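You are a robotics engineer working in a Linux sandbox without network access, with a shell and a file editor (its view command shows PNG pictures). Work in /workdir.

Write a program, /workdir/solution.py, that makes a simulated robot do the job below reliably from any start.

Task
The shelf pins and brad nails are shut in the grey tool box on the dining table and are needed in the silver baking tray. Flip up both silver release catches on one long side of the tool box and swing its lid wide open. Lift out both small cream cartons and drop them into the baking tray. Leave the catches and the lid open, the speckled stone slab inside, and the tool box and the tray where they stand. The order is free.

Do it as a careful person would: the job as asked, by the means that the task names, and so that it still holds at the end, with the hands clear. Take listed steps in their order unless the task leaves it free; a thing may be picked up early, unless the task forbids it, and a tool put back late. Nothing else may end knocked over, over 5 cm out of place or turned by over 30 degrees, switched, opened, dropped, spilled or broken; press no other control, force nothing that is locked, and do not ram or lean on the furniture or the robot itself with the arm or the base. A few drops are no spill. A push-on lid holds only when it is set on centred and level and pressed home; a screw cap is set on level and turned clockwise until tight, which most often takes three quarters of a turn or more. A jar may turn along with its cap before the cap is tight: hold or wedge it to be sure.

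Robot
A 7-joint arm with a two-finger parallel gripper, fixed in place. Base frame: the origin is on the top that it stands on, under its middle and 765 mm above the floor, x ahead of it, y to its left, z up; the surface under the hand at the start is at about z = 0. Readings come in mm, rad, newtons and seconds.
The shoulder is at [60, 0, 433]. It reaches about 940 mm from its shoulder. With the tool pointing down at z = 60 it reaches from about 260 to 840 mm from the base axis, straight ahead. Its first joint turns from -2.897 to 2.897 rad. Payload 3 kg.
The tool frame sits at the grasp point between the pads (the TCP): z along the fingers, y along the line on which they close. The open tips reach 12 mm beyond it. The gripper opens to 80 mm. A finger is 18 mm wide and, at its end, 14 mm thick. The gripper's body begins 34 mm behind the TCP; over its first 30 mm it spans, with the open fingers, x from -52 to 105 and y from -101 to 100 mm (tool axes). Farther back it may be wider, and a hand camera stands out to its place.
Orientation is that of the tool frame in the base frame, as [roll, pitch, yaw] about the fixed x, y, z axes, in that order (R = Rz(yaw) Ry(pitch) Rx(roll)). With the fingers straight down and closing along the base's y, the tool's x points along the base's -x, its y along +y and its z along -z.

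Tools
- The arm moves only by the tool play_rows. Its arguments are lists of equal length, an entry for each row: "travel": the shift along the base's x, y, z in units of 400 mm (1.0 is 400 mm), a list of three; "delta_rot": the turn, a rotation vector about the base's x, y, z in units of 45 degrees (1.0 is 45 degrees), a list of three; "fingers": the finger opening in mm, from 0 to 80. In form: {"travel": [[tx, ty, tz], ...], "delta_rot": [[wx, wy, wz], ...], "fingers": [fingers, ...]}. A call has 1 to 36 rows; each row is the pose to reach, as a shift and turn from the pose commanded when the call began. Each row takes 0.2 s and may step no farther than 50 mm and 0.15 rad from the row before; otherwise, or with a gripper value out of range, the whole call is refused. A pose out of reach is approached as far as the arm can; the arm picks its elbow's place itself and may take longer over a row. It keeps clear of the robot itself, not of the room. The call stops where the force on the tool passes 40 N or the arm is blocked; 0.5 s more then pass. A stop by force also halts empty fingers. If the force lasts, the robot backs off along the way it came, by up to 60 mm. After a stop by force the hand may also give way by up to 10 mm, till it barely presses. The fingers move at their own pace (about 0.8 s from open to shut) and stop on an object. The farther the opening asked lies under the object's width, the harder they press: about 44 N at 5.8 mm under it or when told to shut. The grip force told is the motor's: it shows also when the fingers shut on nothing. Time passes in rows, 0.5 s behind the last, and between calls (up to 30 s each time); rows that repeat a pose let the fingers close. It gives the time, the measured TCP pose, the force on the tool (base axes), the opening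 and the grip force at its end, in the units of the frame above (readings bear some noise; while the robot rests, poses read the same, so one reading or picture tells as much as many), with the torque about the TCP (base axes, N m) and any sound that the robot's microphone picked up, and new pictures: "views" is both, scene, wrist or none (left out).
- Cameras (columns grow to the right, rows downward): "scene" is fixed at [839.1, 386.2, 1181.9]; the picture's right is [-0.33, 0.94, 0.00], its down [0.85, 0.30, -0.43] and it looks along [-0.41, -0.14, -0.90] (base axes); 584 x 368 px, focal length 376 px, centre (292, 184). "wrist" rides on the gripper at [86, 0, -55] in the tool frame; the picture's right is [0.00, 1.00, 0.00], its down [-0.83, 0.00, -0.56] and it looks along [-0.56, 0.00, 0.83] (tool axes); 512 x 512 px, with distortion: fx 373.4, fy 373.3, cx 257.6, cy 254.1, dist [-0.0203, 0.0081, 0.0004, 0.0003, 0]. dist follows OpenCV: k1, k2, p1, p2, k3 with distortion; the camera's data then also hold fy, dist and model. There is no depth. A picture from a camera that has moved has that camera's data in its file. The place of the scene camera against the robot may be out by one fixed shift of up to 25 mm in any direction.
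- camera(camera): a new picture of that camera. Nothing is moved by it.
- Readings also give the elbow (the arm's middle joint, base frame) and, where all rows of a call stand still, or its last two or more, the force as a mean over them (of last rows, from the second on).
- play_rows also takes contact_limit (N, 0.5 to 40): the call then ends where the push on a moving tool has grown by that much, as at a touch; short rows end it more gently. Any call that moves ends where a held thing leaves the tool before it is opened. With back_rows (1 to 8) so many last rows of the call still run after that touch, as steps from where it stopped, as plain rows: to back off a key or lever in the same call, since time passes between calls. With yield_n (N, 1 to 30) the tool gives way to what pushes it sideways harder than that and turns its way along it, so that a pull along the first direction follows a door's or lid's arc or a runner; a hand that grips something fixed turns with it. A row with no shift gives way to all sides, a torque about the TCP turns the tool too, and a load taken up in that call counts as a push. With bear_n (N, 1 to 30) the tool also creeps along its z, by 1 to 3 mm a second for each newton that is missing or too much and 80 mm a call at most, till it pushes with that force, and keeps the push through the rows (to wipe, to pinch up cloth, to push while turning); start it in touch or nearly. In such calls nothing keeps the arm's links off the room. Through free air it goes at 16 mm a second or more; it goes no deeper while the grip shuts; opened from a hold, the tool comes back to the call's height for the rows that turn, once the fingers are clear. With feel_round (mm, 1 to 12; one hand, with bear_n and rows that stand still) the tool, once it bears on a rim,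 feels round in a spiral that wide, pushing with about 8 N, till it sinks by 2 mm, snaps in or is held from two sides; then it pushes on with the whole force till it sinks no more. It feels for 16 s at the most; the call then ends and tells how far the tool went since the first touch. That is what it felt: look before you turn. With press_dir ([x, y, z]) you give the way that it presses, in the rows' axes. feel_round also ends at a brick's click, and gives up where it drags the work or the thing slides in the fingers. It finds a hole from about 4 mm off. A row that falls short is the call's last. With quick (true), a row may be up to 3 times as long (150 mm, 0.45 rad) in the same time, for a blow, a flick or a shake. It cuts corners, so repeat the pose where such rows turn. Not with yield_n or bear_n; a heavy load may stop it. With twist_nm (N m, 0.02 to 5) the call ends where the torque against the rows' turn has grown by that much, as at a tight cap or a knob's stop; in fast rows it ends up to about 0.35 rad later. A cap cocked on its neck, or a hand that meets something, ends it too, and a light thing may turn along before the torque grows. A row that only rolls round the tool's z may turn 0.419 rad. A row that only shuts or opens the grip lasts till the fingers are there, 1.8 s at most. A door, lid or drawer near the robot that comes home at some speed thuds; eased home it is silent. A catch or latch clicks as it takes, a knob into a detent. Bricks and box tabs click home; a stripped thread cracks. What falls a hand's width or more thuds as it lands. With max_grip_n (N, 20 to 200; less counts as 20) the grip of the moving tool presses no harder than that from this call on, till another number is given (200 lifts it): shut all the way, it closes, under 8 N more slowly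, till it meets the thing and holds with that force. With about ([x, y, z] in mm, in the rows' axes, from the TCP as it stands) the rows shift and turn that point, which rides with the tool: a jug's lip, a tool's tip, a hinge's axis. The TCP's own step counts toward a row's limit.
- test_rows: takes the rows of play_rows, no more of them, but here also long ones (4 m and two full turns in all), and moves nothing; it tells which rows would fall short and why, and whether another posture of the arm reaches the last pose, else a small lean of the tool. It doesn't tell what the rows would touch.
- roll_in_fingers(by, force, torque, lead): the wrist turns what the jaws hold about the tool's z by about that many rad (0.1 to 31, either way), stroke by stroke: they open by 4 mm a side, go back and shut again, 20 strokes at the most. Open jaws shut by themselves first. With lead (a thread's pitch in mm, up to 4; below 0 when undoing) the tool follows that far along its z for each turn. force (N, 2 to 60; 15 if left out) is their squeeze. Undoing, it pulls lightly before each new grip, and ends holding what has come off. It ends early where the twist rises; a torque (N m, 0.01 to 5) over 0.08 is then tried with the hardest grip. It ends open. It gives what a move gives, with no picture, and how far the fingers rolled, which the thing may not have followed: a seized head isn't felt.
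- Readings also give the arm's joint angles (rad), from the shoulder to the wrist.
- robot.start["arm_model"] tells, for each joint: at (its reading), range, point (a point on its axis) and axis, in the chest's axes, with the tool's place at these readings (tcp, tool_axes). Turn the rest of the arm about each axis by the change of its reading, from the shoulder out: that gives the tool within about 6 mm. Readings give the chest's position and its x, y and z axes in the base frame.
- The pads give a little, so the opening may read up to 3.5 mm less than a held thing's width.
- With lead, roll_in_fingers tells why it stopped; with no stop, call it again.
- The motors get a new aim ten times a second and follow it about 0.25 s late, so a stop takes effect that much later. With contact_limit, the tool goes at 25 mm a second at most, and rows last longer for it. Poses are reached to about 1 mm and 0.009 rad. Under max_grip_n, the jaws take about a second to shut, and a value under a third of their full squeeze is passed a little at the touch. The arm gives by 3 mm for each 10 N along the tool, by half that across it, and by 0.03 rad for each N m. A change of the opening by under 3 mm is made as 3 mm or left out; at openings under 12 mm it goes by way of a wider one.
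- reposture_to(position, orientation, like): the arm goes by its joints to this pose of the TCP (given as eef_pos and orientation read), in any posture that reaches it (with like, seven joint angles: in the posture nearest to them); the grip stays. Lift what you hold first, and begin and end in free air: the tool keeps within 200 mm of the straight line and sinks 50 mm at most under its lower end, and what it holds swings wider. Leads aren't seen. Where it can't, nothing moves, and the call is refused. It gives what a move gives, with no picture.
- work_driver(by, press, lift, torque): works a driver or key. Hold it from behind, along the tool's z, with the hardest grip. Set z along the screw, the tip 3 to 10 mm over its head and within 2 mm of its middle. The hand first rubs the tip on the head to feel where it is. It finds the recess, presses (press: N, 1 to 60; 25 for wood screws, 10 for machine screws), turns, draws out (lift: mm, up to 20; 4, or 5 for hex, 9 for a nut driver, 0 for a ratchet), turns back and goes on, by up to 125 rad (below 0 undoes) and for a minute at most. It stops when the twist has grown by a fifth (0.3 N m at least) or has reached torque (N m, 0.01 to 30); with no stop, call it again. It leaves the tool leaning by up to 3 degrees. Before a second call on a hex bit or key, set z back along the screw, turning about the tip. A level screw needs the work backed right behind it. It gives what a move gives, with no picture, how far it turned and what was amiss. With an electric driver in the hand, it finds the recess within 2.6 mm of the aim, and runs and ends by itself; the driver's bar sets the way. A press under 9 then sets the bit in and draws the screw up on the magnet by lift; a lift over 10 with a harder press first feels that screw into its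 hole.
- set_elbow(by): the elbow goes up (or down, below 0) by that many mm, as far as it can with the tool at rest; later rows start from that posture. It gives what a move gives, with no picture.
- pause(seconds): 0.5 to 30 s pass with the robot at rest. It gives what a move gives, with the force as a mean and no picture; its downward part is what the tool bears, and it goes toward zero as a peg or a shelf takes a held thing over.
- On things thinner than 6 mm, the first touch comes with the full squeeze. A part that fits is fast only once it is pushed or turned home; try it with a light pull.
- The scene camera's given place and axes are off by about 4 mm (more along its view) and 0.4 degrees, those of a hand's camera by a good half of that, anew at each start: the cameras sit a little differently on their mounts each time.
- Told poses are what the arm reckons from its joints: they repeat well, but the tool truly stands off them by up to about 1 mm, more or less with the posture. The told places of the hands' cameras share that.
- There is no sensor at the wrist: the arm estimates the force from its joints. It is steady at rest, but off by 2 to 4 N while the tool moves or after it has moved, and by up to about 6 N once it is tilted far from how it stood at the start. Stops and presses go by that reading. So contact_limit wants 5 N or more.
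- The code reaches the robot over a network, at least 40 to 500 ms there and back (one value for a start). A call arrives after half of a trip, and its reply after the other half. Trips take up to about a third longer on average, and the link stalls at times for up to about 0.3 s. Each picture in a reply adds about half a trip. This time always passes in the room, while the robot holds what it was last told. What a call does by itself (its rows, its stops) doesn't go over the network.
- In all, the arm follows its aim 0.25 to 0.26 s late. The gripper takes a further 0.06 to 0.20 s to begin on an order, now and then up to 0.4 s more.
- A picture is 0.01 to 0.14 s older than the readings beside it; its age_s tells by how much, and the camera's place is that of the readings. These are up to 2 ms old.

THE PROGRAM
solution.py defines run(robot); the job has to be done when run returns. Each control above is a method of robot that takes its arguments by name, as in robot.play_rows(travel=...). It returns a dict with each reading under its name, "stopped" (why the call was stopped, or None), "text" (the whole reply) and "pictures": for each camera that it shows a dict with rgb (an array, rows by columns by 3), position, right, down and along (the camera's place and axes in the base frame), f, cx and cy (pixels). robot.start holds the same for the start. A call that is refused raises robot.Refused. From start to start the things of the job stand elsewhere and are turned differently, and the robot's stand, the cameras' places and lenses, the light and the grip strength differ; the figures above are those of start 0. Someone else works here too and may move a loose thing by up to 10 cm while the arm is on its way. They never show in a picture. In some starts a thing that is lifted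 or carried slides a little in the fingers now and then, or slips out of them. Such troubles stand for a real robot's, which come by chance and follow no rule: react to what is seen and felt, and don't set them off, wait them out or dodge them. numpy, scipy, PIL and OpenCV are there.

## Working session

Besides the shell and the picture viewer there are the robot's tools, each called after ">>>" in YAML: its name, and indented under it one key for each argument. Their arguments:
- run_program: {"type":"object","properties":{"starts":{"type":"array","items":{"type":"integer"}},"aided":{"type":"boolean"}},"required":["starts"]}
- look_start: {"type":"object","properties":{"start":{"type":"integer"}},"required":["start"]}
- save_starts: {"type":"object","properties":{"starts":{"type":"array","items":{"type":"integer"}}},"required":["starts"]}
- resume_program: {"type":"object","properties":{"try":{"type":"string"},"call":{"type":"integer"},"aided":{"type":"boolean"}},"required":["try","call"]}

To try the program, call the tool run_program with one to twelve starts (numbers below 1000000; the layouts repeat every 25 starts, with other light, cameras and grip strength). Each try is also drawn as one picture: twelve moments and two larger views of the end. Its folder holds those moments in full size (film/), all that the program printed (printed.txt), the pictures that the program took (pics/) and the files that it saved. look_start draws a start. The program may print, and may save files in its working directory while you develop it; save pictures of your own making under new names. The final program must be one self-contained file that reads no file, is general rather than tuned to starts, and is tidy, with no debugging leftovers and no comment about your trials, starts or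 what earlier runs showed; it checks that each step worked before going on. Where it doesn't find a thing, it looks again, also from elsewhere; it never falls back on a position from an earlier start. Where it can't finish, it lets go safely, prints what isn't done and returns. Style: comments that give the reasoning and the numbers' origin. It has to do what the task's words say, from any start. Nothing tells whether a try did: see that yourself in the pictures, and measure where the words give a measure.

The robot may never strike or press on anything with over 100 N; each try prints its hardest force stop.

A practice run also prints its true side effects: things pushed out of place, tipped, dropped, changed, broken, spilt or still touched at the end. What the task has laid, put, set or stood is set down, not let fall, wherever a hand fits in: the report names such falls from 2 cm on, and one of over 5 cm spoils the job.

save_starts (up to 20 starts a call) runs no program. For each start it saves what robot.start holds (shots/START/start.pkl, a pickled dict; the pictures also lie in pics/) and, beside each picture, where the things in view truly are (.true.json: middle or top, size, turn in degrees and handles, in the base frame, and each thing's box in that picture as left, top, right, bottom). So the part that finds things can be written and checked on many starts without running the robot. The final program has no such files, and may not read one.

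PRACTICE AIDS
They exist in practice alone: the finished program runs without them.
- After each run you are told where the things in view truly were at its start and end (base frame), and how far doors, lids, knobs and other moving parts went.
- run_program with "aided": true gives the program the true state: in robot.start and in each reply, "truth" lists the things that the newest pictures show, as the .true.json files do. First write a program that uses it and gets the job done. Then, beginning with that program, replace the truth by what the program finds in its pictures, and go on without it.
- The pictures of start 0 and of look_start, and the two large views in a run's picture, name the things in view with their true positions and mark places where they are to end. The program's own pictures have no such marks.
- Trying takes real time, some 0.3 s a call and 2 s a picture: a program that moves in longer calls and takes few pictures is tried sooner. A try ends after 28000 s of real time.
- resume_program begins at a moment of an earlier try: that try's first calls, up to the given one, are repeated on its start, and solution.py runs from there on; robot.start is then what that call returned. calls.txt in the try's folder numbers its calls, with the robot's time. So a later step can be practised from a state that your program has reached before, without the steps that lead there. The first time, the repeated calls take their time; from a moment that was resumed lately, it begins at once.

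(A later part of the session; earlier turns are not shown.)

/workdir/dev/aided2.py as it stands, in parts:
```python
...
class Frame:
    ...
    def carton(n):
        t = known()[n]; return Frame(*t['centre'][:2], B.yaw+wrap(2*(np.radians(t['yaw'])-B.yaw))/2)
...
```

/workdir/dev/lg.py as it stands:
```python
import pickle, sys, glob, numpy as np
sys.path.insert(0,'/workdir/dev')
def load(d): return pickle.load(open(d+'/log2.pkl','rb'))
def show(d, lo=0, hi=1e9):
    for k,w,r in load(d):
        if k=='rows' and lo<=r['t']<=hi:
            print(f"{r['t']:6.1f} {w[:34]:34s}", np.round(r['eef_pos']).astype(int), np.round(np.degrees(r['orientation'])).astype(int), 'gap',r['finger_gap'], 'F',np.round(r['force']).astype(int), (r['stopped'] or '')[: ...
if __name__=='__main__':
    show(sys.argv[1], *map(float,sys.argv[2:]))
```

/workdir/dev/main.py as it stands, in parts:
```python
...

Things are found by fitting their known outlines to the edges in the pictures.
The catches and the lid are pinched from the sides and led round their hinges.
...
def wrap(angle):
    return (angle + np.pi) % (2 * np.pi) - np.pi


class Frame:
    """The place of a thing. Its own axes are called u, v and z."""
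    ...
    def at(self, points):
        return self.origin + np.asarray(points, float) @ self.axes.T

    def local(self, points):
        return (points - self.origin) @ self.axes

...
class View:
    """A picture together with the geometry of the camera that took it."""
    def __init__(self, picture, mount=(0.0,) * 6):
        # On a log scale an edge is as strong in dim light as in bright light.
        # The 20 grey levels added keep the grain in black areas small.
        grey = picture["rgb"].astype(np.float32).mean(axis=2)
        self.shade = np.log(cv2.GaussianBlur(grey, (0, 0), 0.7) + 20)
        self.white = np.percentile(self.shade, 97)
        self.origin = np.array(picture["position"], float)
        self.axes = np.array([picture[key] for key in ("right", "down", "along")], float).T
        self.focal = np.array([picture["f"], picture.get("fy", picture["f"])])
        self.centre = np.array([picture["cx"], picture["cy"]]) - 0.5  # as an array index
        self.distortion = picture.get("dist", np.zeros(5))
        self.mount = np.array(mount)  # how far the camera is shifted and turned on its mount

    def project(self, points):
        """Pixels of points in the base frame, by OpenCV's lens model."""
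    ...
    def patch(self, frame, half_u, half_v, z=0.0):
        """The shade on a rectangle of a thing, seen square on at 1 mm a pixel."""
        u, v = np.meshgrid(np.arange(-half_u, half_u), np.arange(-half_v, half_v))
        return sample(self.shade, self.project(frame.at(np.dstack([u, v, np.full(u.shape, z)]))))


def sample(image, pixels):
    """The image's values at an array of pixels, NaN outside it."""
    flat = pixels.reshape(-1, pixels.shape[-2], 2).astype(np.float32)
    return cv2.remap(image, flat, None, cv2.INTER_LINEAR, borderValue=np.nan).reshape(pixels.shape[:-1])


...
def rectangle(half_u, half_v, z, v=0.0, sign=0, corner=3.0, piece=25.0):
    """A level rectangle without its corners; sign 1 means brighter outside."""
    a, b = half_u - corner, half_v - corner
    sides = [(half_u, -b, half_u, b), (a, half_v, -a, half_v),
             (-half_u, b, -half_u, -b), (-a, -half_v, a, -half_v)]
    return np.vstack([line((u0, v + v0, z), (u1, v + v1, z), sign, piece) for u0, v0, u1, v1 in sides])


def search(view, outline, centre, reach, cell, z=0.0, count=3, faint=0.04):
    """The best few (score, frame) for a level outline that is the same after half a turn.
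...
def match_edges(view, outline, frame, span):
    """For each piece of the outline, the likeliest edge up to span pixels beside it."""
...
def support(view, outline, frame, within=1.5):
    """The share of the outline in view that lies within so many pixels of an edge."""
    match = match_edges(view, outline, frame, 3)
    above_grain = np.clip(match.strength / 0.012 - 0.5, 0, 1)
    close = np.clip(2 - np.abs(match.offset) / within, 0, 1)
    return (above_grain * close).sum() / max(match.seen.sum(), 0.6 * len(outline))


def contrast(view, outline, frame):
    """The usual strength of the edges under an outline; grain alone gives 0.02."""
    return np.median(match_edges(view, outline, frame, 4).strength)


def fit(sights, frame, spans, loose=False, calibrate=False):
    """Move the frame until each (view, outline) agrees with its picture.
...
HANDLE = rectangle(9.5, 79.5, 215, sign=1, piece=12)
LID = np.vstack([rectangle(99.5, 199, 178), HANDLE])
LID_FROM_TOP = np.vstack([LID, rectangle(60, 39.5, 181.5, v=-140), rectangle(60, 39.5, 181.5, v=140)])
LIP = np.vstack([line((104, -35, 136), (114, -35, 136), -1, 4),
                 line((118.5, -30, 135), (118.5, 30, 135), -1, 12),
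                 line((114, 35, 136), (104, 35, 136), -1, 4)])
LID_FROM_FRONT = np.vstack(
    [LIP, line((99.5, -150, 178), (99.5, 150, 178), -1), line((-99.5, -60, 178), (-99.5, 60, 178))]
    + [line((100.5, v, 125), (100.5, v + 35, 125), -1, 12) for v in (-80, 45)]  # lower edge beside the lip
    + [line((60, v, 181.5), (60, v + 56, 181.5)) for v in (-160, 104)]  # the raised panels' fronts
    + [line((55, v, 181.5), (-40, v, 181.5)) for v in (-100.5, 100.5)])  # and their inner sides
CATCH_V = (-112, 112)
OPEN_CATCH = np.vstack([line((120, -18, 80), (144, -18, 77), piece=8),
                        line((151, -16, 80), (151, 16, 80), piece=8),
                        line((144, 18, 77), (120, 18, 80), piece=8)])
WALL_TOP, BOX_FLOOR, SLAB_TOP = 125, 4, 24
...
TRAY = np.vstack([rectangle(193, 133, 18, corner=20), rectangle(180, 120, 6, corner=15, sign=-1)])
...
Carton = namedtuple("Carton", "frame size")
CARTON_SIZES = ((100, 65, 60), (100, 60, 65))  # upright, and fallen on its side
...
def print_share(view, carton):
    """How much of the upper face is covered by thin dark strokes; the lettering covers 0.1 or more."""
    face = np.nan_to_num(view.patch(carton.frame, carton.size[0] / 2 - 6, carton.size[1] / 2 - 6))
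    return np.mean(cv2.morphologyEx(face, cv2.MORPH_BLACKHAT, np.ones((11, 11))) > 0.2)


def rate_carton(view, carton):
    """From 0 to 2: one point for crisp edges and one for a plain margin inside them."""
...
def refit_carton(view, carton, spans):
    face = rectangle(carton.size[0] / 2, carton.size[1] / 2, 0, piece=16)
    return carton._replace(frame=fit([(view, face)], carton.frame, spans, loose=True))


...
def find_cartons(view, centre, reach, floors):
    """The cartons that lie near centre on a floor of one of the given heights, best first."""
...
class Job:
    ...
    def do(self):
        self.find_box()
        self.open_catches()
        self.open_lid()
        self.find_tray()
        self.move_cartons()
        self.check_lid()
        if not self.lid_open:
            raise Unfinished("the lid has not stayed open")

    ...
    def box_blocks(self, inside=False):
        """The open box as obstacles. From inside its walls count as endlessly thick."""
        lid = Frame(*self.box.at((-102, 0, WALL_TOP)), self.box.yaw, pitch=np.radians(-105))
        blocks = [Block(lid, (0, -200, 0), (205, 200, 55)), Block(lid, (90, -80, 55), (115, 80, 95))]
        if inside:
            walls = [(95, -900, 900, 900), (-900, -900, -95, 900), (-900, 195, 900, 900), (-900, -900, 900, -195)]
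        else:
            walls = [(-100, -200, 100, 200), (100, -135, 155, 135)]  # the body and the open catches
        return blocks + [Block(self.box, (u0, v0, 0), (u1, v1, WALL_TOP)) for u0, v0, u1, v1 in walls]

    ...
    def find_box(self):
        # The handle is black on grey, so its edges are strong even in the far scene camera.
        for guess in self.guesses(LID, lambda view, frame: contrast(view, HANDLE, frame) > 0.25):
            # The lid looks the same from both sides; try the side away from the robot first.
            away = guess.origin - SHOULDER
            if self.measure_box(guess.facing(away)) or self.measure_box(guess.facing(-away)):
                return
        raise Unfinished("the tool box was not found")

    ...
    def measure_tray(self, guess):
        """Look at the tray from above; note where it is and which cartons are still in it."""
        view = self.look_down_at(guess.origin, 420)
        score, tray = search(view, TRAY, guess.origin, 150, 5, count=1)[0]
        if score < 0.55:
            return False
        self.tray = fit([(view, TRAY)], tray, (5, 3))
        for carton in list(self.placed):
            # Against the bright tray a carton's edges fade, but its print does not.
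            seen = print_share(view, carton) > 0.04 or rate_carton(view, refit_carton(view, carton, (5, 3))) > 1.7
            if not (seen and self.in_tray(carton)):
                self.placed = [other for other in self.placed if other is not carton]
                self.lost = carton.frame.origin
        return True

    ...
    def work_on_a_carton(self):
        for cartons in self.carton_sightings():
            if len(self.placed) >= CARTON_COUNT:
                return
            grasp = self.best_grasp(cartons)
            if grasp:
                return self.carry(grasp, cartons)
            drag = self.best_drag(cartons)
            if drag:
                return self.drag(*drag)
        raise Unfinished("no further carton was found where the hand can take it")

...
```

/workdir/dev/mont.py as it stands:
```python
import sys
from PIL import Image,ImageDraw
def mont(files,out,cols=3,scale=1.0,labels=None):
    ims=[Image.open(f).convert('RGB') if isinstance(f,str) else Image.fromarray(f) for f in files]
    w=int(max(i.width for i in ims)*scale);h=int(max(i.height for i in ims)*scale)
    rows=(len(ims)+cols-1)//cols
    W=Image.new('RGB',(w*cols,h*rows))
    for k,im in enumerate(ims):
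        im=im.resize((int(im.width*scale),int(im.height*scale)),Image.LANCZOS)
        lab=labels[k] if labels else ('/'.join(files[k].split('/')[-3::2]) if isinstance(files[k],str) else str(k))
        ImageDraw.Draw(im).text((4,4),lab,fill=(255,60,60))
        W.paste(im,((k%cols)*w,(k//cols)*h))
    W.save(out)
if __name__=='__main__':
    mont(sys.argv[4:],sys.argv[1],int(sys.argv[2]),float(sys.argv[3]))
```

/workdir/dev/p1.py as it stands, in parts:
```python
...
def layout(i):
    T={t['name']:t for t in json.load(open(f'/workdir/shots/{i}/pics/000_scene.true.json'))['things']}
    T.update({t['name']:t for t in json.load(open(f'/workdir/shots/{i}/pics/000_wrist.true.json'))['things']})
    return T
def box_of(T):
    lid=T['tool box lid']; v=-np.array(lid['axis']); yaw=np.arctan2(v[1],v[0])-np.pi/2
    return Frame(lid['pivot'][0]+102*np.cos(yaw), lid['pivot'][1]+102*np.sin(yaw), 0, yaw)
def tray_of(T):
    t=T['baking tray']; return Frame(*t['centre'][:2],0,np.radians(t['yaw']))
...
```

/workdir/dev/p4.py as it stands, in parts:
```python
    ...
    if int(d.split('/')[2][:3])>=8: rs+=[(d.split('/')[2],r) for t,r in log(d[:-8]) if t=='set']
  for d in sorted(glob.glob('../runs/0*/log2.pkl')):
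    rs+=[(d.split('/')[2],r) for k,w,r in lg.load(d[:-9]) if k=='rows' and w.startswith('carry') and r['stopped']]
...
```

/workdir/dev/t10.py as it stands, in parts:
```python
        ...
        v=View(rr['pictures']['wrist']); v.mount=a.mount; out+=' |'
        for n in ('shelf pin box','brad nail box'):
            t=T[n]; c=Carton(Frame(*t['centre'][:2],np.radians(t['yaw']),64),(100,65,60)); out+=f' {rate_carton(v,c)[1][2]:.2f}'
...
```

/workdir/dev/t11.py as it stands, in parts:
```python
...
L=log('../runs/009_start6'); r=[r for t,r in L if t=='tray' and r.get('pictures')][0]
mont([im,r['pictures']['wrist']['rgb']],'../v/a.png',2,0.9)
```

View /workdir/v/a.png

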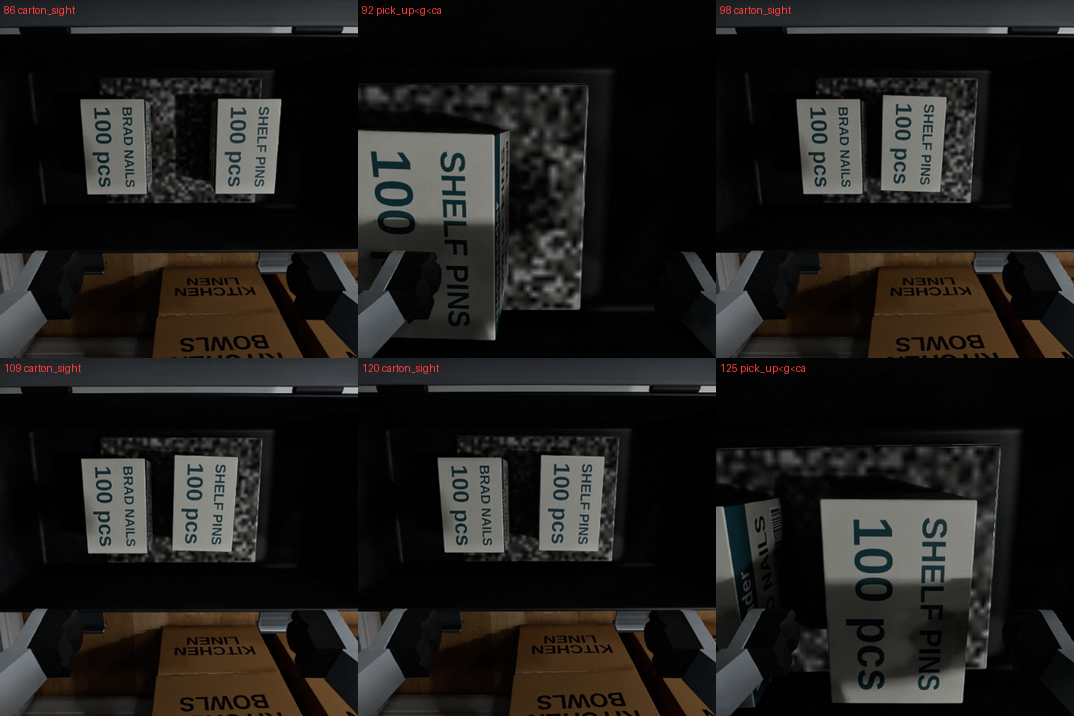

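```bash
cd /workdir/dev && cat > q1.py <<'E'
from main import *
import lg, glob, sys
def things(r):
    tr=r.get('truth',[]); tr=tr['things'] if isinstance(tr,dict) else tr
    return {t['name']:t for t in tr}
def true_cartons(r):
    return [Carton(Frame(t['centre'][0],t['centre'][1],t['foot_top_z'][1],np.radians(t['yaw'])),CARTON_SIZES[0]) for n,t in things(r).items() if n in('shelf pin box','brad nail box')]
def looks(prefix, pattern='../runs/0*/log2.pkl'):
    for d in sorted(glob.glob(pattern)):
        L=lg.load(d[:-9]); mount=np.zeros(6); pose=None; note=None
        for k,w,r in L:
            if k=='note': mount=r['mount']; note=r
            if k=='rows': pose=r
            if k=='camera' and w.startswith(prefix) and 'wrist' in r['pictures']:
                yield d.split('/')[2], pose, r, View(r['pictures']['wrist'],mount), note
if __name__=='__main__':
  rng=np.random.default_rng(0); good=[];bad=[]
  for d,pose,r,view,_ in looks('pick_up'):
    cs=true_cartons(r); c=min(cs,key=lambda c:np.linalg.norm((c.frame.origin-pose['eef_pos'])[:2]))
    if np.linalg.norm((c.frame.origin-pose['eef_pos'])[:2])>35: print('moved',d); continue
    for k in range(14):
        off=rng.normal(size=2)*1.5 if k<4 else (lambda a,l:l*np.array([np.cos(a),np.sin(a)]))(rng.uniform(0,6.3),rng.uniform(5,70))
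        prior=c._replace(frame=Frame(*(c.frame.values+np.r_[off,2,rng.normal()*0.02,0,0])))
        now=refit_carton(view,prior,(24,12,6,3))
        err=now.frame.origin-c.frame.origin; shift=np.linalg.norm((now.frame.origin-prior.frame.origin)[:2])
        face=view.patch(now.frame,50,32)
        margin = rectangle(47,29.5, 0, corner=0, piece=2)[:, :3]
        mg = sample(view.shade, view.project(now.frame.at(margin)))
        row=(np.linalg.norm(err[:2]),shift,support(view,rectangle(50,32.5,0),now.frame),rate_carton(view,Carton(now.frame,c.size)),np.nanpercentile(face,70)-view.white,np.nanpercentile(mg,10)-view.white,err[2],*c.frame.local(now.frame.origin)[:2],k<4)
        (good if row[0]<4 else bad).append(row)
  np.set_printoptions(precision=2,suppress=True,linewidth=150)
  good,bad=np.array(good),np.array(bad)
  print('err shift support rate pale70 margin10 dz du dv near'); print(len(good)); print(np.percentile(good,[0,2,50,98,100],axis=0))
  print('bad',len(bad)); print(np.percentile(bad,[0,2,50,90,98,100],axis=0))
  print(bad[(bad[:,1]<8)&(bad[:,2]>0.6)]); print(bad[bad[:,-1]>0])
E
python3 q1.py
```

```text
moved 014_start100
err shift support rate pale70 margin10 dz du dv near
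179
[[ 0.25  0.13  0.62  1.18 -0.15 -2.1  -1.67 -2.86 -2.75  0.  ]
 [ 0.39  0.41  0.84  1.4  -0.15 -1.41 -1.65 -0.61 -1.56  0.  ]
 [ 1.26  2.5   1.    1.75 -0.05 -0.79 -0.8   0.84  0.15  1.  ]
 [ 2.17  6.8   1.    1.86 -0.03 -0.46  0.71  1.82  1.31  1.  ]
 [ 3.06  9.98  1.    1.86 -0.03 -0.46  2.91  2.06  1.31  1.  ]]
bad 381
[[  6.97   0.     0.3    0.    -2.18  -2.43 -29.31 -71.33 -65.42   0.  ]
 [  9.38   0.79   0.44   0.    -1.94  -2.34 -10.97 -61.3  -60.75   0.  ]
 [ 39.02   4.21   0.8    0.    -0.66  -2.04   2.13   0.27   0.64   0.  ]
 [ 63.74   8.45   0.97   1.33  -0.27  -1.38  12.35  41.53  41.63   0.  ]
 [ 70.11  12.12   1.     1.53  -0.13  -1.05  21.77  57.15  57.47   0.  ]
 [ 80.66  48.76   1.     1.69  -0.06  -0.67  43.5   72.11  65.09   0.  ]]
[[ 56.26   6.39   0.63 ...  28.69  48.39   0.  ]
 [ 55.8    7.29   0.77 ...  38.75  40.15   0.  ]
 [ 29.85   0.27   0.78 ... -22.31 -19.84   0.  ]
 ...
 [ 13.58   7.36   0.98 ...  13.43   2.02   0.  ]
 [ 49.15   5.56   0.93 ...   0.22 -49.15   0.  ]
 [ 15.22   6.57   0.97 ...  15.    -2.54   0.  ]]
[]
```

```bash
cd /workdir/dev && cat > q2.py <<'E'
from q1 import *
def lettering(view, carton):
    face = np.nan_to_num(view.patch(carton.frame, carton.size[0] / 2 - 6, carton.size[1] / 2 - 6))
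    return cv2.morphologyEx(face, cv2.MORPH_BLACKHAT, np.ones((11, 11)))
def likeness(a,b):
    a,b=(cv2.GaussianBlur(np.minimum(x,0.4),(0,0),1.0).ravel() for x in (a,b))
    return np.corrcoef(a,b)[0,1]
rng=np.random.default_rng(0); good=[];bad=[]; ims=[]
ref=None
for d,pose,r,view,_ in looks(('pick_up','carton_sight')):
    if pose['eef_pos'][2]>200: ref=view; continue
    found=find_cartons(ref,np.array(pose['eef_pos']),100,(SLAB_TOP,))
    c=min(found,key=lambda c:np.linalg.norm((c.frame.origin-pose['eef_pos'])[:2])); A=lettering(ref,c)
    t=min(true_cartons(r),key=lambda c:np.linalg.norm((c.frame.origin-pose['eef_pos'])[:2]))
    for k in range(14):
        off=rng.normal(size=2)*1.5*(k>0) if k<4 else (lambda a,l:l*np.array([np.cos(a),np.sin(a)]))(rng.uniform(0,6.3),rng.uniform(5,70))
        prior=c._replace(frame=Frame(*(c.frame.values+np.r_[off,0,rng.normal()*0.02*(k>0),0,0])))
        now=refit_carton(view,prior,(24,12,6,3)); B=lettering(view,now)
        if k==0 and len(ims)<24: ims+=[np.repeat((x*400).clip(0,255).astype(np.uint8)[...,None],3,2) for x in (A,B)]
        err=now.frame.origin-t.frame.origin
        row=(np.linalg.norm(err[:2]),likeness(A,B),*t.frame.local(now.frame.origin),k)
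        (good if row[0]<4 else bad).append(row)
np.set_printoptions(precision=2,suppress=True,linewidth=150)
good,bad=np.array(good),np.array(bad)
print(len(good)); print(np.percentile(good,[0,2,10,50,98,100],axis=0))
print('bad',len(bad)); print(np.percentile(bad,[0,2,50,90,98,100],axis=0))
print(bad[bad[:,1]>0.3]); print(bad[bad[:,-1]<4])
from mont import mont; mont(ims,'../v/a.png',6,2)
E
python3 q2.py
```

```text
175
[[ 0.25  0.46 -3.13 -2.17 -1.68  0.  ]
 [ 0.37  0.79 -0.61 -1.74 -1.66  0.  ]
 [ 0.65  0.91 -0.38 -1.1  -1.5   0.  ]
 [ 1.31  0.95  0.84  0.15 -0.81  2.  ]
 [ 2.17  0.99  2.06  1.31  0.12 11.52]
 [ 3.26  0.99  2.06  1.31  5.76 13.  ]]
bad 399
[[  4.68  -0.47 -70.37 -66.03 -28.18   0.  ]
 [  8.84  -0.38 -62.52 -63.09 -13.33   4.  ]
 [ 39.48  -0.01   0.71   1.91   1.32   8.  ]
 [ 66.11   0.26  39.32  43.94  13.83  12.  ]
 [ 71.44   0.37  56.39  65.25  23.16  13.  ]
 [ 87.91   0.42  70.45  73.03  47.67  13.  ]]
[[ 45.58   0.32  45.48  -3.03  -0.02   9.  ]
 [  8.72   0.34   8.68  -0.85  -1.32   7.  ]
 [  4.68   0.42  -4.19  -2.07   0.66   8.  ]
 [ 30.26   0.33  30.26  -0.35  -0.9    7.  ]
 [  7.01   0.39  -6.94  -0.98  -1.88  11.  ]
 [ 21.57   0.37 -21.47   2.04  -1.12   7.  ]
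 [  8.93   0.35   8.75   1.81  -1.09   9.  ]
 [ 17.2    0.33  17.18  -0.9    1.89  13.  ]
 [  9.93   0.39   9.92  -0.45  -0.16  11.  ]
 [ 21.07   0.3  -21.02  -1.42   0.69  12.  ]
 [ 11.48   0.31 -11.2    2.54   1.09   8.  ]
 [  8.84   0.34   8.78   1.05  -0.51  11.  ]
 [ 19.68   0.37  19.67   0.69  -0.18   8.  ]
 [  8.49   0.34  -8.47   0.57  -0.18  13.  ]
 [  6.37   0.4   -5.83   2.58   1.16  10.  ]
 [ 50.04   0.41 -49.97   2.6    5.43   6.  ]
 [ 10.73   0.31 -10.72   0.47  -0.01   9.  ]
 [ 40.5    0.32  40.43   2.37   1.01   5.  ]
 [ 20.25   0.34  20.11   2.38   1.45  10.  ]
 [ 27.39   0.37   2.08  27.31  -0.22   5.  ]
 [ 10.47   0.3  -10.29   1.91   1.39   9.  ]
 [ 38.96   0.31 -38.95  -0.93  -0.05  10.  ]
 [ 10.04   0.39 -10.01  -0.75  -0.05  13.  ]
 [  9.23   0.33   9.03   1.91  -1.26  12.  ]
 [ 30.36   0.32  30.36   0.43  -0.95   8.  ]
 [ 19.19   0.31  19.05   2.28  -0.09  12.  ]]
[[52.72  0.14 -1.03 52.71 -6.36  0.  ]
 [48.91  0.15  2.06 48.87 -5.8   1.  ]
 [52.43  0.16 -1.07 52.42 -6.98  2.  ]
 [52.49  0.16 -1.03 52.48 -7.05  3.  ]]
```

View /workdir/v/a.png

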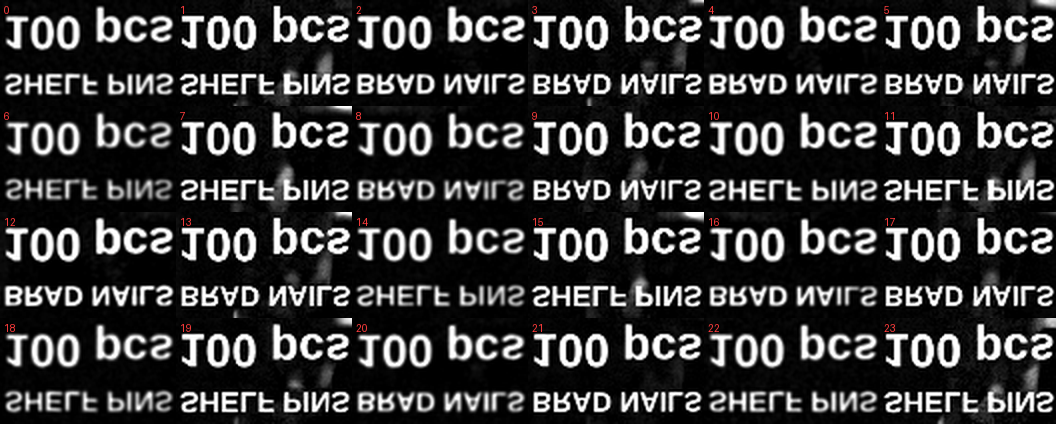

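```bash
cd /workdir/dev && cat > q3.py <<'E'
from q1 import *
from p1 import layout, box_of, tray_of
np.set_printoptions(precision=2,suppress=True,linewidth=150)
def lay(d): return layout(int(d.split('start')[1])%25)
def stat(name,x): x=np.array(x); print(name,len(x)); print(np.percentile(x,[0,5,50,95,100],axis=0))
rows=[]
for d,pose,r,view,note in looks('check_lid'):
    B=box_of(lay(d)); rows.append(np.nanmedian(view.patch(B,90,190,WALL_TOP))-view.white)
stat('open box shade',rows)
rows=[]
for d,pose,r,view,note in looks('measure_box'):
    B=box_of(lay(d)); rows.append((np.nanmedian(view.patch(B,90,190,WALL_TOP))-view.white, support(view,LID,B), contrast(view,HANDLE,B)))
stat('shut lid shade, support, handle',rows)
rows=[];r2=[]
for d,pose,r,view,note in looks('look_at_front<follow'):
    B=Frame(*note['box'][1]); B=fit([(view,LID_FROM_FRONT)],B,(12,6,3))
    rows.append((support(view,LID_FROM_FRONT,B),contrast(view,LIP,B)))
    for v in CATCH_V:
        t=[t for n,t in things(r).items() if 'catch' in n and abs(B.local(np.array(t['pivot']))[1]-v)<20]
        if t: r2.append((t[0]['now'],contrast(view,OPEN_CATCH,Frame(*B.at((0,v,0)),B.yaw))))
stat('front support, lip',rows); r2=np.array(r2); stat('open catch',r2[r2[:,0]>50,1]); stat('shut catch',r2[r2[:,0]<50,1])
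rows=[];r2=[];r3=[]
for d,pose,r,view,note in looks('look_down_at<measure_tray'):
    T=tray_of(lay(d)); s,f=search(view,TRAY,T.origin,150,5,count=1)[0]; f=fit([(view,TRAY)],f,(5,3))
    rows.append((s,*T.local(f.origin)[:2],np.degrees(wrap(2*(f.yaw-T.yaw))/2),np.nanmedian(view.patch(f,160,100,4))-view.white, *((f.origin-T.origin)[:2]@np.array([[1,0],[0,1]]))))
    for c in true_cartons(r):
        if abs(T.local(c.frame.origin)[1])<135 and abs(T.local(c.frame.origin)[0])<195:
            r2.append((print_share(view,c),rate_carton(view,refit_carton(view,c,(5,3)))))
    if not true_cartons(r) or all(c.frame.origin[2]>75 for c in true_cartons(r)):
        for u,v in product((-120,0,120),(-60,0,60)):
            c=Carton(Frame(*T.at((u,v,64)),T.yaw+u),CARTON_SIZES[0]); r3.append((print_share(view,c),rate_carton(view,refit_carton(view,c,(5,3)))))
stat('tray score du dv dyaw floor dx dy',rows); stat('carton in tray: print, rate',r2); stat('empty tray: print, rate',r3)
E
python3 q3.py
```

```text
open box shade 36
[-2.3  -2.21 -2.02 -1.77 -1.38]
shut lid shade, support, handle 18
[[-0.85  0.12  0.17]
 [-0.84  0.15  0.31]
 [-0.71  0.74  0.42]
 [-0.58  0.95  0.55]
 [-0.54  0.95  0.57]]
front support, lip 36
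[[0.87 0.13]
 [0.97 0.23]
 [0.99 0.35]
 [1.   0.5 ]
 [1.   0.54]]
open catch 54
[0.19 0.21 0.27 0.42 0.62]
shut catch 18
[0.01 0.01 0.02 0.06 0.06]
tray score du dv dyaw floor dx dy 54
[[ 0.72 -3.59 -9.55 -2.21 -0.32 -2.67 -9.57]
 [ 0.74 -2.87 -5.97 -1.5  -0.21 -2.62 -7.35]
 [ 0.79 -0.2  -0.28  0.31 -0.13  0.09 -3.71]
 [ 0.82  3.98  6.34  1.04 -0.07  3.35 -1.52]
 [ 0.82  7.55  8.23  1.25 -0.02  4.35 -0.85]]
carton in tray: print, rate 54
[[0.11 1.36]
 [0.14 1.57]
 [0.19 1.88]
 [0.23 2.  ]
 [0.26 2.  ]]
empty tray: print, rate 162
[[0.   0.  ]
 [0.   0.9 ]
 [0.02 1.01]
 [0.04 1.12]
 [0.05 1.2 ]]
```

```bash
cd /workdir/dev && cat > q4.py <<'E'
from q1 import *
from p1 import layout, box_of, tray_of
from mont import mont
np.set_printoptions(precision=2,suppress=True,linewidth=150)
def lay(d): return layout(int(d.split('start')[1])%25)
def stat(name,x): x=np.array(x); print(name,len(x)); print(np.percentile(x,[0,5,50,95,100],axis=0))
def draw(view,rgb,outline,frame,g=0.6,scale=2):
    im=(255*(rgb/255.)**g).astype(np.uint8); im=cv2.resize(im,None,fx=scale,fy=scale,interpolation=cv2.INTER_CUBIC)
    for p in view.project(frame.at(np.vstack([outline[:,:3],outline[:,3:6]]))): cv2.circle(im,tuple(((p+.5)*scale-.5).round().astype(int).tolist()),1,(255,0,0),-1)
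    return im
if __name__=='__main__':
  ims=[];labs=[]
  rows=[]
  for d,pose,r,view,note in looks('check_lid'):
    B=box_of(lay(d)); rows.append((*(np.nanpercentile(view.patch(B,90,190,WALL_TOP),[50,30,20])-view.white),))
    if rows[-1][0]>-1.5: ims.append(draw(view,r['pictures']['wrist']['rgb'],rectangle(90,190,125),B,1,1)); labs.append(d)
  stat('open',rows); rows=[]
  for d,pose,r,view,note in looks('measure_box'):
    B=box_of(lay(d)); _,l=search(view,LID,B.origin,150,4,count=1)[0]; l=fit([(view,LID_FROM_TOP)],l,(12,7,4))
    rows.append((*(np.nanpercentile(view.patch(B,90,190,WALL_TOP),[50,30,20])-view.white), support(view,LID,l),contrast(view,HANDLE,l)))
  stat('shut',rows)
  for d,pose,r,view,note in looks('look_at_front<follow'):
    B=Frame(*note['box'][1]); B=fit([(view,LID_FROM_FRONT)],B,(12,6,3))
    if contrast(view,LIP,B)<0.24 and len(ims)<4: print(d,contrast(view,LIP,B),match_edges(view,LIP,B,4).strength); ims.append(draw(view,r['pictures']['wrist']['rgb'],LID_FROM_FRONT,B,1,1)); labs.append(d)
  for d,pose,r,view,note in looks('look_down_at<measure_tray'):
    T=tray_of(lay(d)); s,f=search(view,TRAY,T.origin,150,5,count=1)[0]; f=fit([(view,TRAY)],f,(5,3))
    if np.linalg.norm(f.origin-T.origin)>7.5 and len(ims)<6: ims.append(draw(view,r['pictures']['wrist']['rgb'],TRAY,T,1,1)); labs.append(d+' truth')
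  mont(ims,'../v/a.png',3,1,labs)
E
python3 q4.py
```

```text
open 36
[[-2.3  -2.43 -2.47]
 [-2.21 -2.4  -2.46]
 [-2.02 -2.2  -2.28]
 [-1.77 -1.93 -1.95]
 [-1.38 -1.41 -1.42]]
shut 18
[[-0.85 -1.05 -1.17  0.72  0.17]
 [-0.84 -1.05 -1.16  0.83  0.32]
 [-0.71 -0.91 -1.01  0.98  0.43]
 [-0.58 -0.78 -0.88  1.    0.56]
 [-0.54 -0.72 -0.83  1.    0.57]]
014_start107 0.14391708374023438 [0.12 0.14 0.11 0.12 0.13 0.15 0.15 0.28 0.22]
014_start107 0.13274335861206055 [0.13 0.17 0.12 0.12 0.13 0.14 0.13 0.3  0.24]
```

View /workdir/v/a.png

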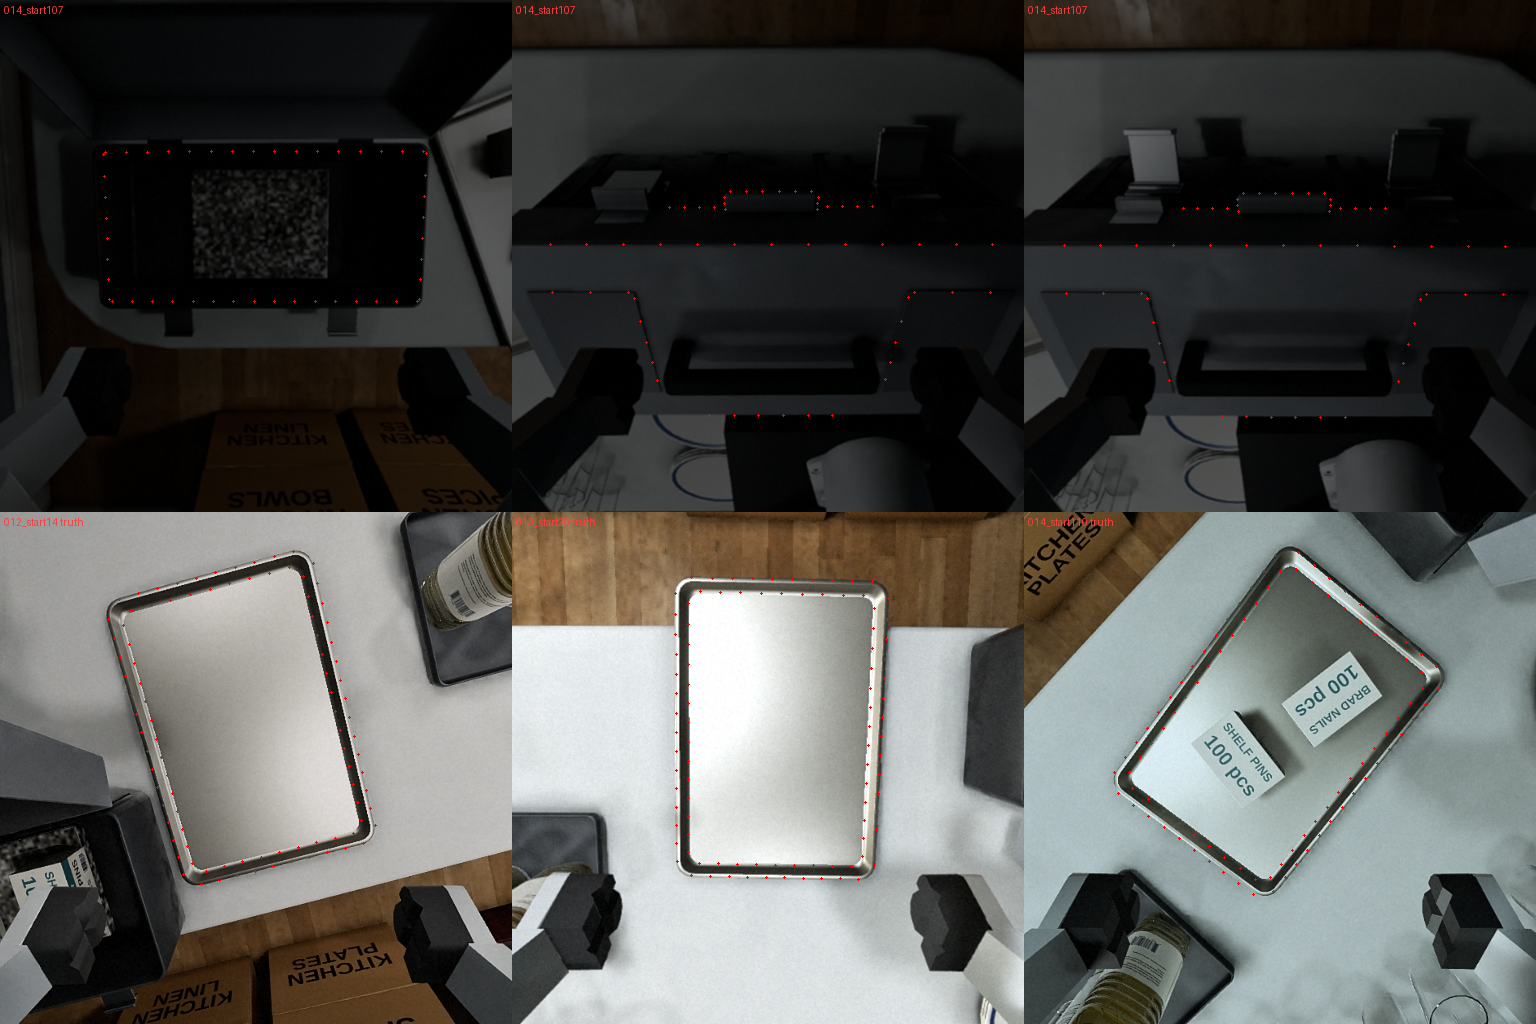

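```bash
cd /workdir/dev && cat > q5.py <<'E'
from q4 import *
for d,pose,r,view,note in looks('look_down_at<measure_tray'):
    T=tray_of(lay(d)); p=r['pictures']['wrist']; out=f"{d:13s} h{np.degrees(pose['orientation'][2]):5.0f} age {p.get('age_s')} "
    x=Rotation.from_euler('xyz',pose['orientation']).as_matrix()
    cam=np.array(pose['eef_pos'])+x@[86,0,-55]
    out+=f" cam moved {np.round(np.array(p['position'])-cam,1)}"
    for v in (view,View(p)):
        f=fit([(v,TRAY)],T,(12,7,5,3)); out+=f" | {np.round((f.origin-T.origin)[:2])} {np.degrees(f.yaw-T.yaw):4.1f}"
        cs=[c for c in true_cartons(r) if c.frame.origin[2]<70]
        if cs: c=cs[0]; n=fit([(v,rectangle(50,32.5,0,piece=16))],c.frame,(12,7,5,3)); out+=f" c{np.round((n.origin-c.frame.origin)[:2])}"
    if cs: print(out)
E
python3 q5.py; python3 -c "
import lg
L=lg.load('../runs/014_start110'); r=[r for k,w,r in L if k=='camera'][-2]; print(r['text'][:900]); print({k:v for k,v in r['pictures']['wrist'].items() if k!='rgb'})"
```

```text
012_start14   h  -30 age 0.106  cam moved [-0.  -0.8 -2. ] | [-0. -4.] -0.2 c[-0. -3.] | [0. 1.] -0.9 c[-2.  0.]
012_start14   h   -0 age 0.098  cam moved [-0.2 -0.7 -1.8] | [ 0. -5.] -0.2 c[ 0. -3.] | [-3. -1.] -0.6 c[-5.  2.]
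012_start15   h -165 age 0.033  cam moved [-0.  -1.  -2.2] | [ 3. -3.] -0.1 c[ 2. -2.] | [ 3. -5.] -0.1 c[ 1. -4.]
012_start15   h  -60 age 0.035  cam moved [-0.1 -0.8 -2.2] | [ 3. -3.] -0.1 c[ 2. -2.] | [ 6. -3.] -0.1 c[ 4. -2.]
013_start14   h    0 age 0.103  cam moved [-0.  -0.7 -1.7] | [ 1. -5.] -0.1 c[ 3. -3.] | [-3. -1.] -0.5 c[-1. -1.]
013_start14   h  -30 age 0.11  cam moved [-0.1 -0.6 -1.8] | [-0. -4.] -0.2 c[-0. -3.] | [-0.  1.] -0.9 c[1. 1.]
013_start17   h  -15 age 0.041  cam moved [ 0.5  0.7 -2. ] | [ 1. -2.]  0.3 c[1. 1.] | [ 1. -2.]  0.2 c[1. 1.]
013_start17   h  -15 age 0.013  cam moved [ 0.1  0.5 -1.6] | [ 2. -2.]  0.3 c[1. 1.] | [ 1. -2.]  0.2 c[1. 1.]
013_start2    h   60 age 0.105  cam moved [ 0.4 -0.4 -1.9] | [ 2. -4.]  0.0 c[ 3. -2.] | [ 1. -5.]  0.4 c[ 2. -0.]
013_start2    h   15 age 0.112  cam moved [ 0.5 -0.7 -1.7] | [ 2. -3.]  0.8 c[ 3. -2.] | [ 6. -5.]  0.4 c[ 2. -0.]
013_start20   h    0 age 0.031  cam moved [-0.7 -1.1 -1.9] | [-1. -4.]  0.0 c[-0.  0.] | [-1. -3.] -0.3 c[-0.  1.]
013_start20   h  -15 age 0.043  cam moved [-0.7 -0.9 -2. ] | [-1. -1.]  0.1 c[-0.  1.] | [-1. -2.] -0.4 c[-0.  2.]
014_start100  h   -0 age 0.024  cam moved [-0.6 -0.1 -1.7] | [-0. -3.]  0.1 c[-1. -0.] | [ 1. -5.] -0.5 c[ 1. -2.]
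014_start100  h  135 age 0.037  cam moved [-0.7 -0.  -1.7] | [ 0. -2.] -0.4 c[-1. -0.] | [-1. -2.] -0.5 c[-1.  1.]
014_start101  h  165 age 0.042  cam moved [ 0.  -1.  -2.2] | [ 1. -4.]  0.8 c[1. 0.] | [ 5. -5.]  0.9 c[ 4. -1.]
014_start101  h  -30 age 0.036  cam moved [ 0.4 -1.3 -2.3] | [ 1. -2.]  0.4 c[0. 0.] | [-2.  0.]  0.6 c[-2.  2.]
014_start103  h  -30 age 0.033  cam moved [ 0.  -0.9 -2. ] | [-1. -3.]  0.1 c[ 0. -0.] | [-1.  0.]  0.1 c[-1.  3.]
014_start103  h  165 age 0.05  cam moved [ 0.4 -0.9 -1.8] | [-1. -3.]  0.1 c[ 0. -1.] | [ 2. -6.]  0.1 c[ 2. -3.]
014_start104  h  165 age 0.103  cam moved [-0.2  0.5 -1.6] | [ 1. -1.]  0.5 c[0. 2.] | [0. 0.]  0.7 c[-1.  4.]
014_start104  h  165 age 0.101  cam moved [-0.2  0.6 -1.5] | [ 1. -1.]  0.5 c[0. 2.] | [0. 0.]  0.8 c[-1.  4.]
014_start105  h  -15 age 0.029  cam moved [-0.6  0.6 -1.6] | [-1. -5.]  0.3 c[-0. -0.] | [-3. -2.]  0.2 c[-0.  2.]
014_start105  h  135 age 0.023  cam moved [-0.7  0.6 -1.8] | [-0. -1.]  0.4 c[-0.  0.] | [-0. -3.]  0.2 c[ 2. -0.]
014_start106  h  180 age 0.045  cam moved [ 0.4 -0.9 -2.3] | [ 1. -3.]  0.6 c[-1. -1.] | [ 2. -6.]  0.4 c[ 0. -1.]
014_start106  h  -90 age 0.031  cam moved [-0.1 -0.7 -2.4] | [ 2. -5.]  0.4 c[-0. -1.] | [ 4. -4.] -0.1 c[ 1. -0.]
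014_start107  h  -45 age 0.024  cam moved [-0.1 -0.6 -1.9] | [ 3. -4.]  0.2 c[ 3. -2.] | [ 2. -8.]  0.2 c[ 3. -5.]
014_start107  h  165 age 0.02  cam moved [ 0.5 -0.9 -1.8] | [-1. -4.]  0.3 c[ 1. -2.] | [-1. -0.]  0.3 c[1. 2.]
014_start108  h  180 age 0.048  cam moved [ 0.5 -0.4 -1.5] | [ 1. -2.] -0.1 c[-0.  0.] | [-1. -1.] -0.2 c[-1.  2.]
014_start108  h  180 age 0.027  cam moved [ 0.5 -0.4 -1.6] | [ 1. -3.] -0.7 c[-1. -1.] | [-1. -2.] -0.2 c[-3.  0.]
014_start109  h  165 age 0.03  cam moved [-0.3  0.2 -1.7] | [-0. -4.]  0.5 c[-10.   2.] | [-1. -2.]  0.5 c[ 6. -1.]
014_start109  h -165 age 0.039  cam moved [-0.3  0.4 -1.7] | [ 0. -4.]  0.5 c[-10.   2.] | [-1. -3.]  0.5 c[10. -2.]
014_start110  h   -0 age 0.021  cam moved [-0.4 -0.3 -1.6] | [ 1. -5.]  0.5 c[-0. -3.] | [-1. -3.]  0.3 c[-1. -1.]
014_start110  h  -45 age 0.03  cam moved [-0.4 -0.5 -1.7] | [ 0. -5.]  0.4 c[-1. -4.] | [ 1. -3.]  0.2 c[ 0. -2.]
014_start111  h  120 age 0.016  cam moved [ 0.1 -0.7 -1.7] | [-0. -1.] -0.2 c[-0. -1.] | [-0.  0.] -0.5 c[3. 1.]
014_start111  h  120 age 0.027  cam moved [-0.1 -1.1 -1.9] | [-1. -2.] -0.2 c[-0. -1.] | [-0. -0.] -0.4 c[ 5. -2.]
014_start112  h  150 age 0.028  cam moved [ 0.7  0.8 -1.9] | [-1. -1.]  0.4 c[-0.  1.] | [-2. -2.]  0.7 c[1. 0.]
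014_start112  h  135 age 0.051  cam moved [ 0.7  0.5 -2.2] | [-2. -1.]  0.4 c[-0.  1.] | [-1. -2.]  0.7 c[0. 0.]
taken
{'position': array([396.1, 598.8, 507. ]), 'right': array([-0.708 , -0.7062,  0.0035]), 'down': array([-0.7017,  0.704 ,  0.109 ]), 'along': array([-0.0794,  0.0747, -0.9941]), 'f': 373.4, 'cx': 257.6, 'cy': 254.1, 'fy': 373.3, 'dist': array([-0.0203,  0.0081,  0.0004,  0.0003,  0.    ]), 'model': 'radial', 'age_s': 0.03}
```

```bash
cd /workdir && python3 - <<'E'
p='dev/main.py'; s=open(p).read()
old=s[s.index("        # On a log scale an edge"):s.index('        self.origin = np.array(picture["position"], float)')]
new='''        # On a log scale an edge is as strong in dim light as in bright light. The
        # tenth of white that is added first keeps the grain in black areas small.
        grey = cv2.GaussianBlur(picture["rgb"].astype(np.float32).mean(axis=2), (0, 0), 0.7)
        self.shade = np.log(grey + max(6.0, float(np.percentile(grey, 97)) / 10))
        self.white = np.percentile(self.shade, 97)
'''
s=s.replace(old,new)
s=s.replace("self.tray = fit([(view, TRAY)], tray, (5, 3))","self.tray = fit([(view, TRAY)], tray, (12, 7, 4))")
open(p,'w').write(s)
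E
cd dev; python3 - <<'E'
from q4 import *
W={}
for d,pose,r,view,note in looks(''):
    W.setdefault(d,[]).append(np.percentile(r['pictures']['wrist']['rgb'].mean(axis=2),97))
for d,w in W.items(): print(d,np.round(w).astype(int))
E
python3 q3.py
```

```text
012_start14 [236 175 173 186 246 201 148 159 241 139 168 133 170 232 224]
012_start15 [250 214 239 229 252 252 196 193 255 195 190 250 246]
013_start14 [237 175 173 185 246 202 148 159 242 150 164 246 227]
013_start17 [229 204 209 215 208 254 204 192 241 171 180 236 220]
013_start2 [181 164 169 183 154 251 138 127 237 139 134 231 182]
013_start20 [237 186 183 191 244 253 161 166 240 143 151 232 195]
014_start100 [175 188 191 166 180 235 129 126 126 136 127 128 217 118 126 219 174]
014_start101 [234 203 204 187 209 237 173 171 239 171 169 218 191]
014_start103 [226 211 213 226 222 243 194 197 233 162 174 253 221]
014_start104 [200 188 211 211 198 245 161 148 234 166 168 249 190]
014_start105 [201 212 197 224 218 254 178 156 255 180 192 253 195]
014_start106 [254 204 188 206 248 246 186 159 226 140 154 220 239]
014_start107 [77 72 66 77 75 91 52 60 90 56 53 84 64]
014_start108 [215 205 199 217 187 249 153 139 149 135 253 154 148 166 151 255 174]
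014_start109 [218 238 240 234 230 254 218 221 255 192 219 197 199 255 222]
014_start110 [189 178 183 176 201 227 144 128 213 145 132 205 172]
014_start111 [185 193 183 183 176 230 133 144 238 127 138 253 163]
014_start112 [176 195 184 187 186 254 177 149 246 156 150 224 193]
open box shade 36
[-2.29 -2.2  -2.05 -1.87 -1.81]
shut lid shade, support, handle 18
[[-0.91  0.12  0.33]
 [-0.85  0.15  0.34]
 [-0.71  0.74  0.4 ]
 [-0.57  0.95  0.53]
 [-0.54  0.95  0.56]]
front support, lip 36
[[0.93 0.26]
 [0.97 0.29]
 [0.99 0.36]
 [1.   0.48]
 [1.   0.53]]
open catch 54
[0.21 0.21 0.28 0.42 0.62]
shut catch 18
[0.01 0.01 0.02 0.06 0.06]
tray score du dv dyaw floor dx dy 54
[[ 0.72 -3.59 -9.58 -2.22 -0.32 -2.67 -9.61]
 [ 0.73 -2.88 -5.9  -1.5  -0.21 -2.61 -7.34]
 [ 0.79 -0.23 -0.28  0.32 -0.12  0.17 -3.71]
 [ 0.81  3.98  6.37  1.02 -0.07  3.34 -1.86]
 [ 0.82  7.55  8.23  1.24 -0.02  4.36 -0.88]]
carton in tray: print, rate 54
[[0.1  1.35]
 [0.14 1.57]
 [0.2  1.89]
 [0.23 2.  ]
 [0.25 2.  ]]
empty tray: print, rate 162
[[0.   0.  ]
 [0.   0.91]
 [0.02 1.01]
 [0.04 1.12]
 [0.05 1.19]]
```

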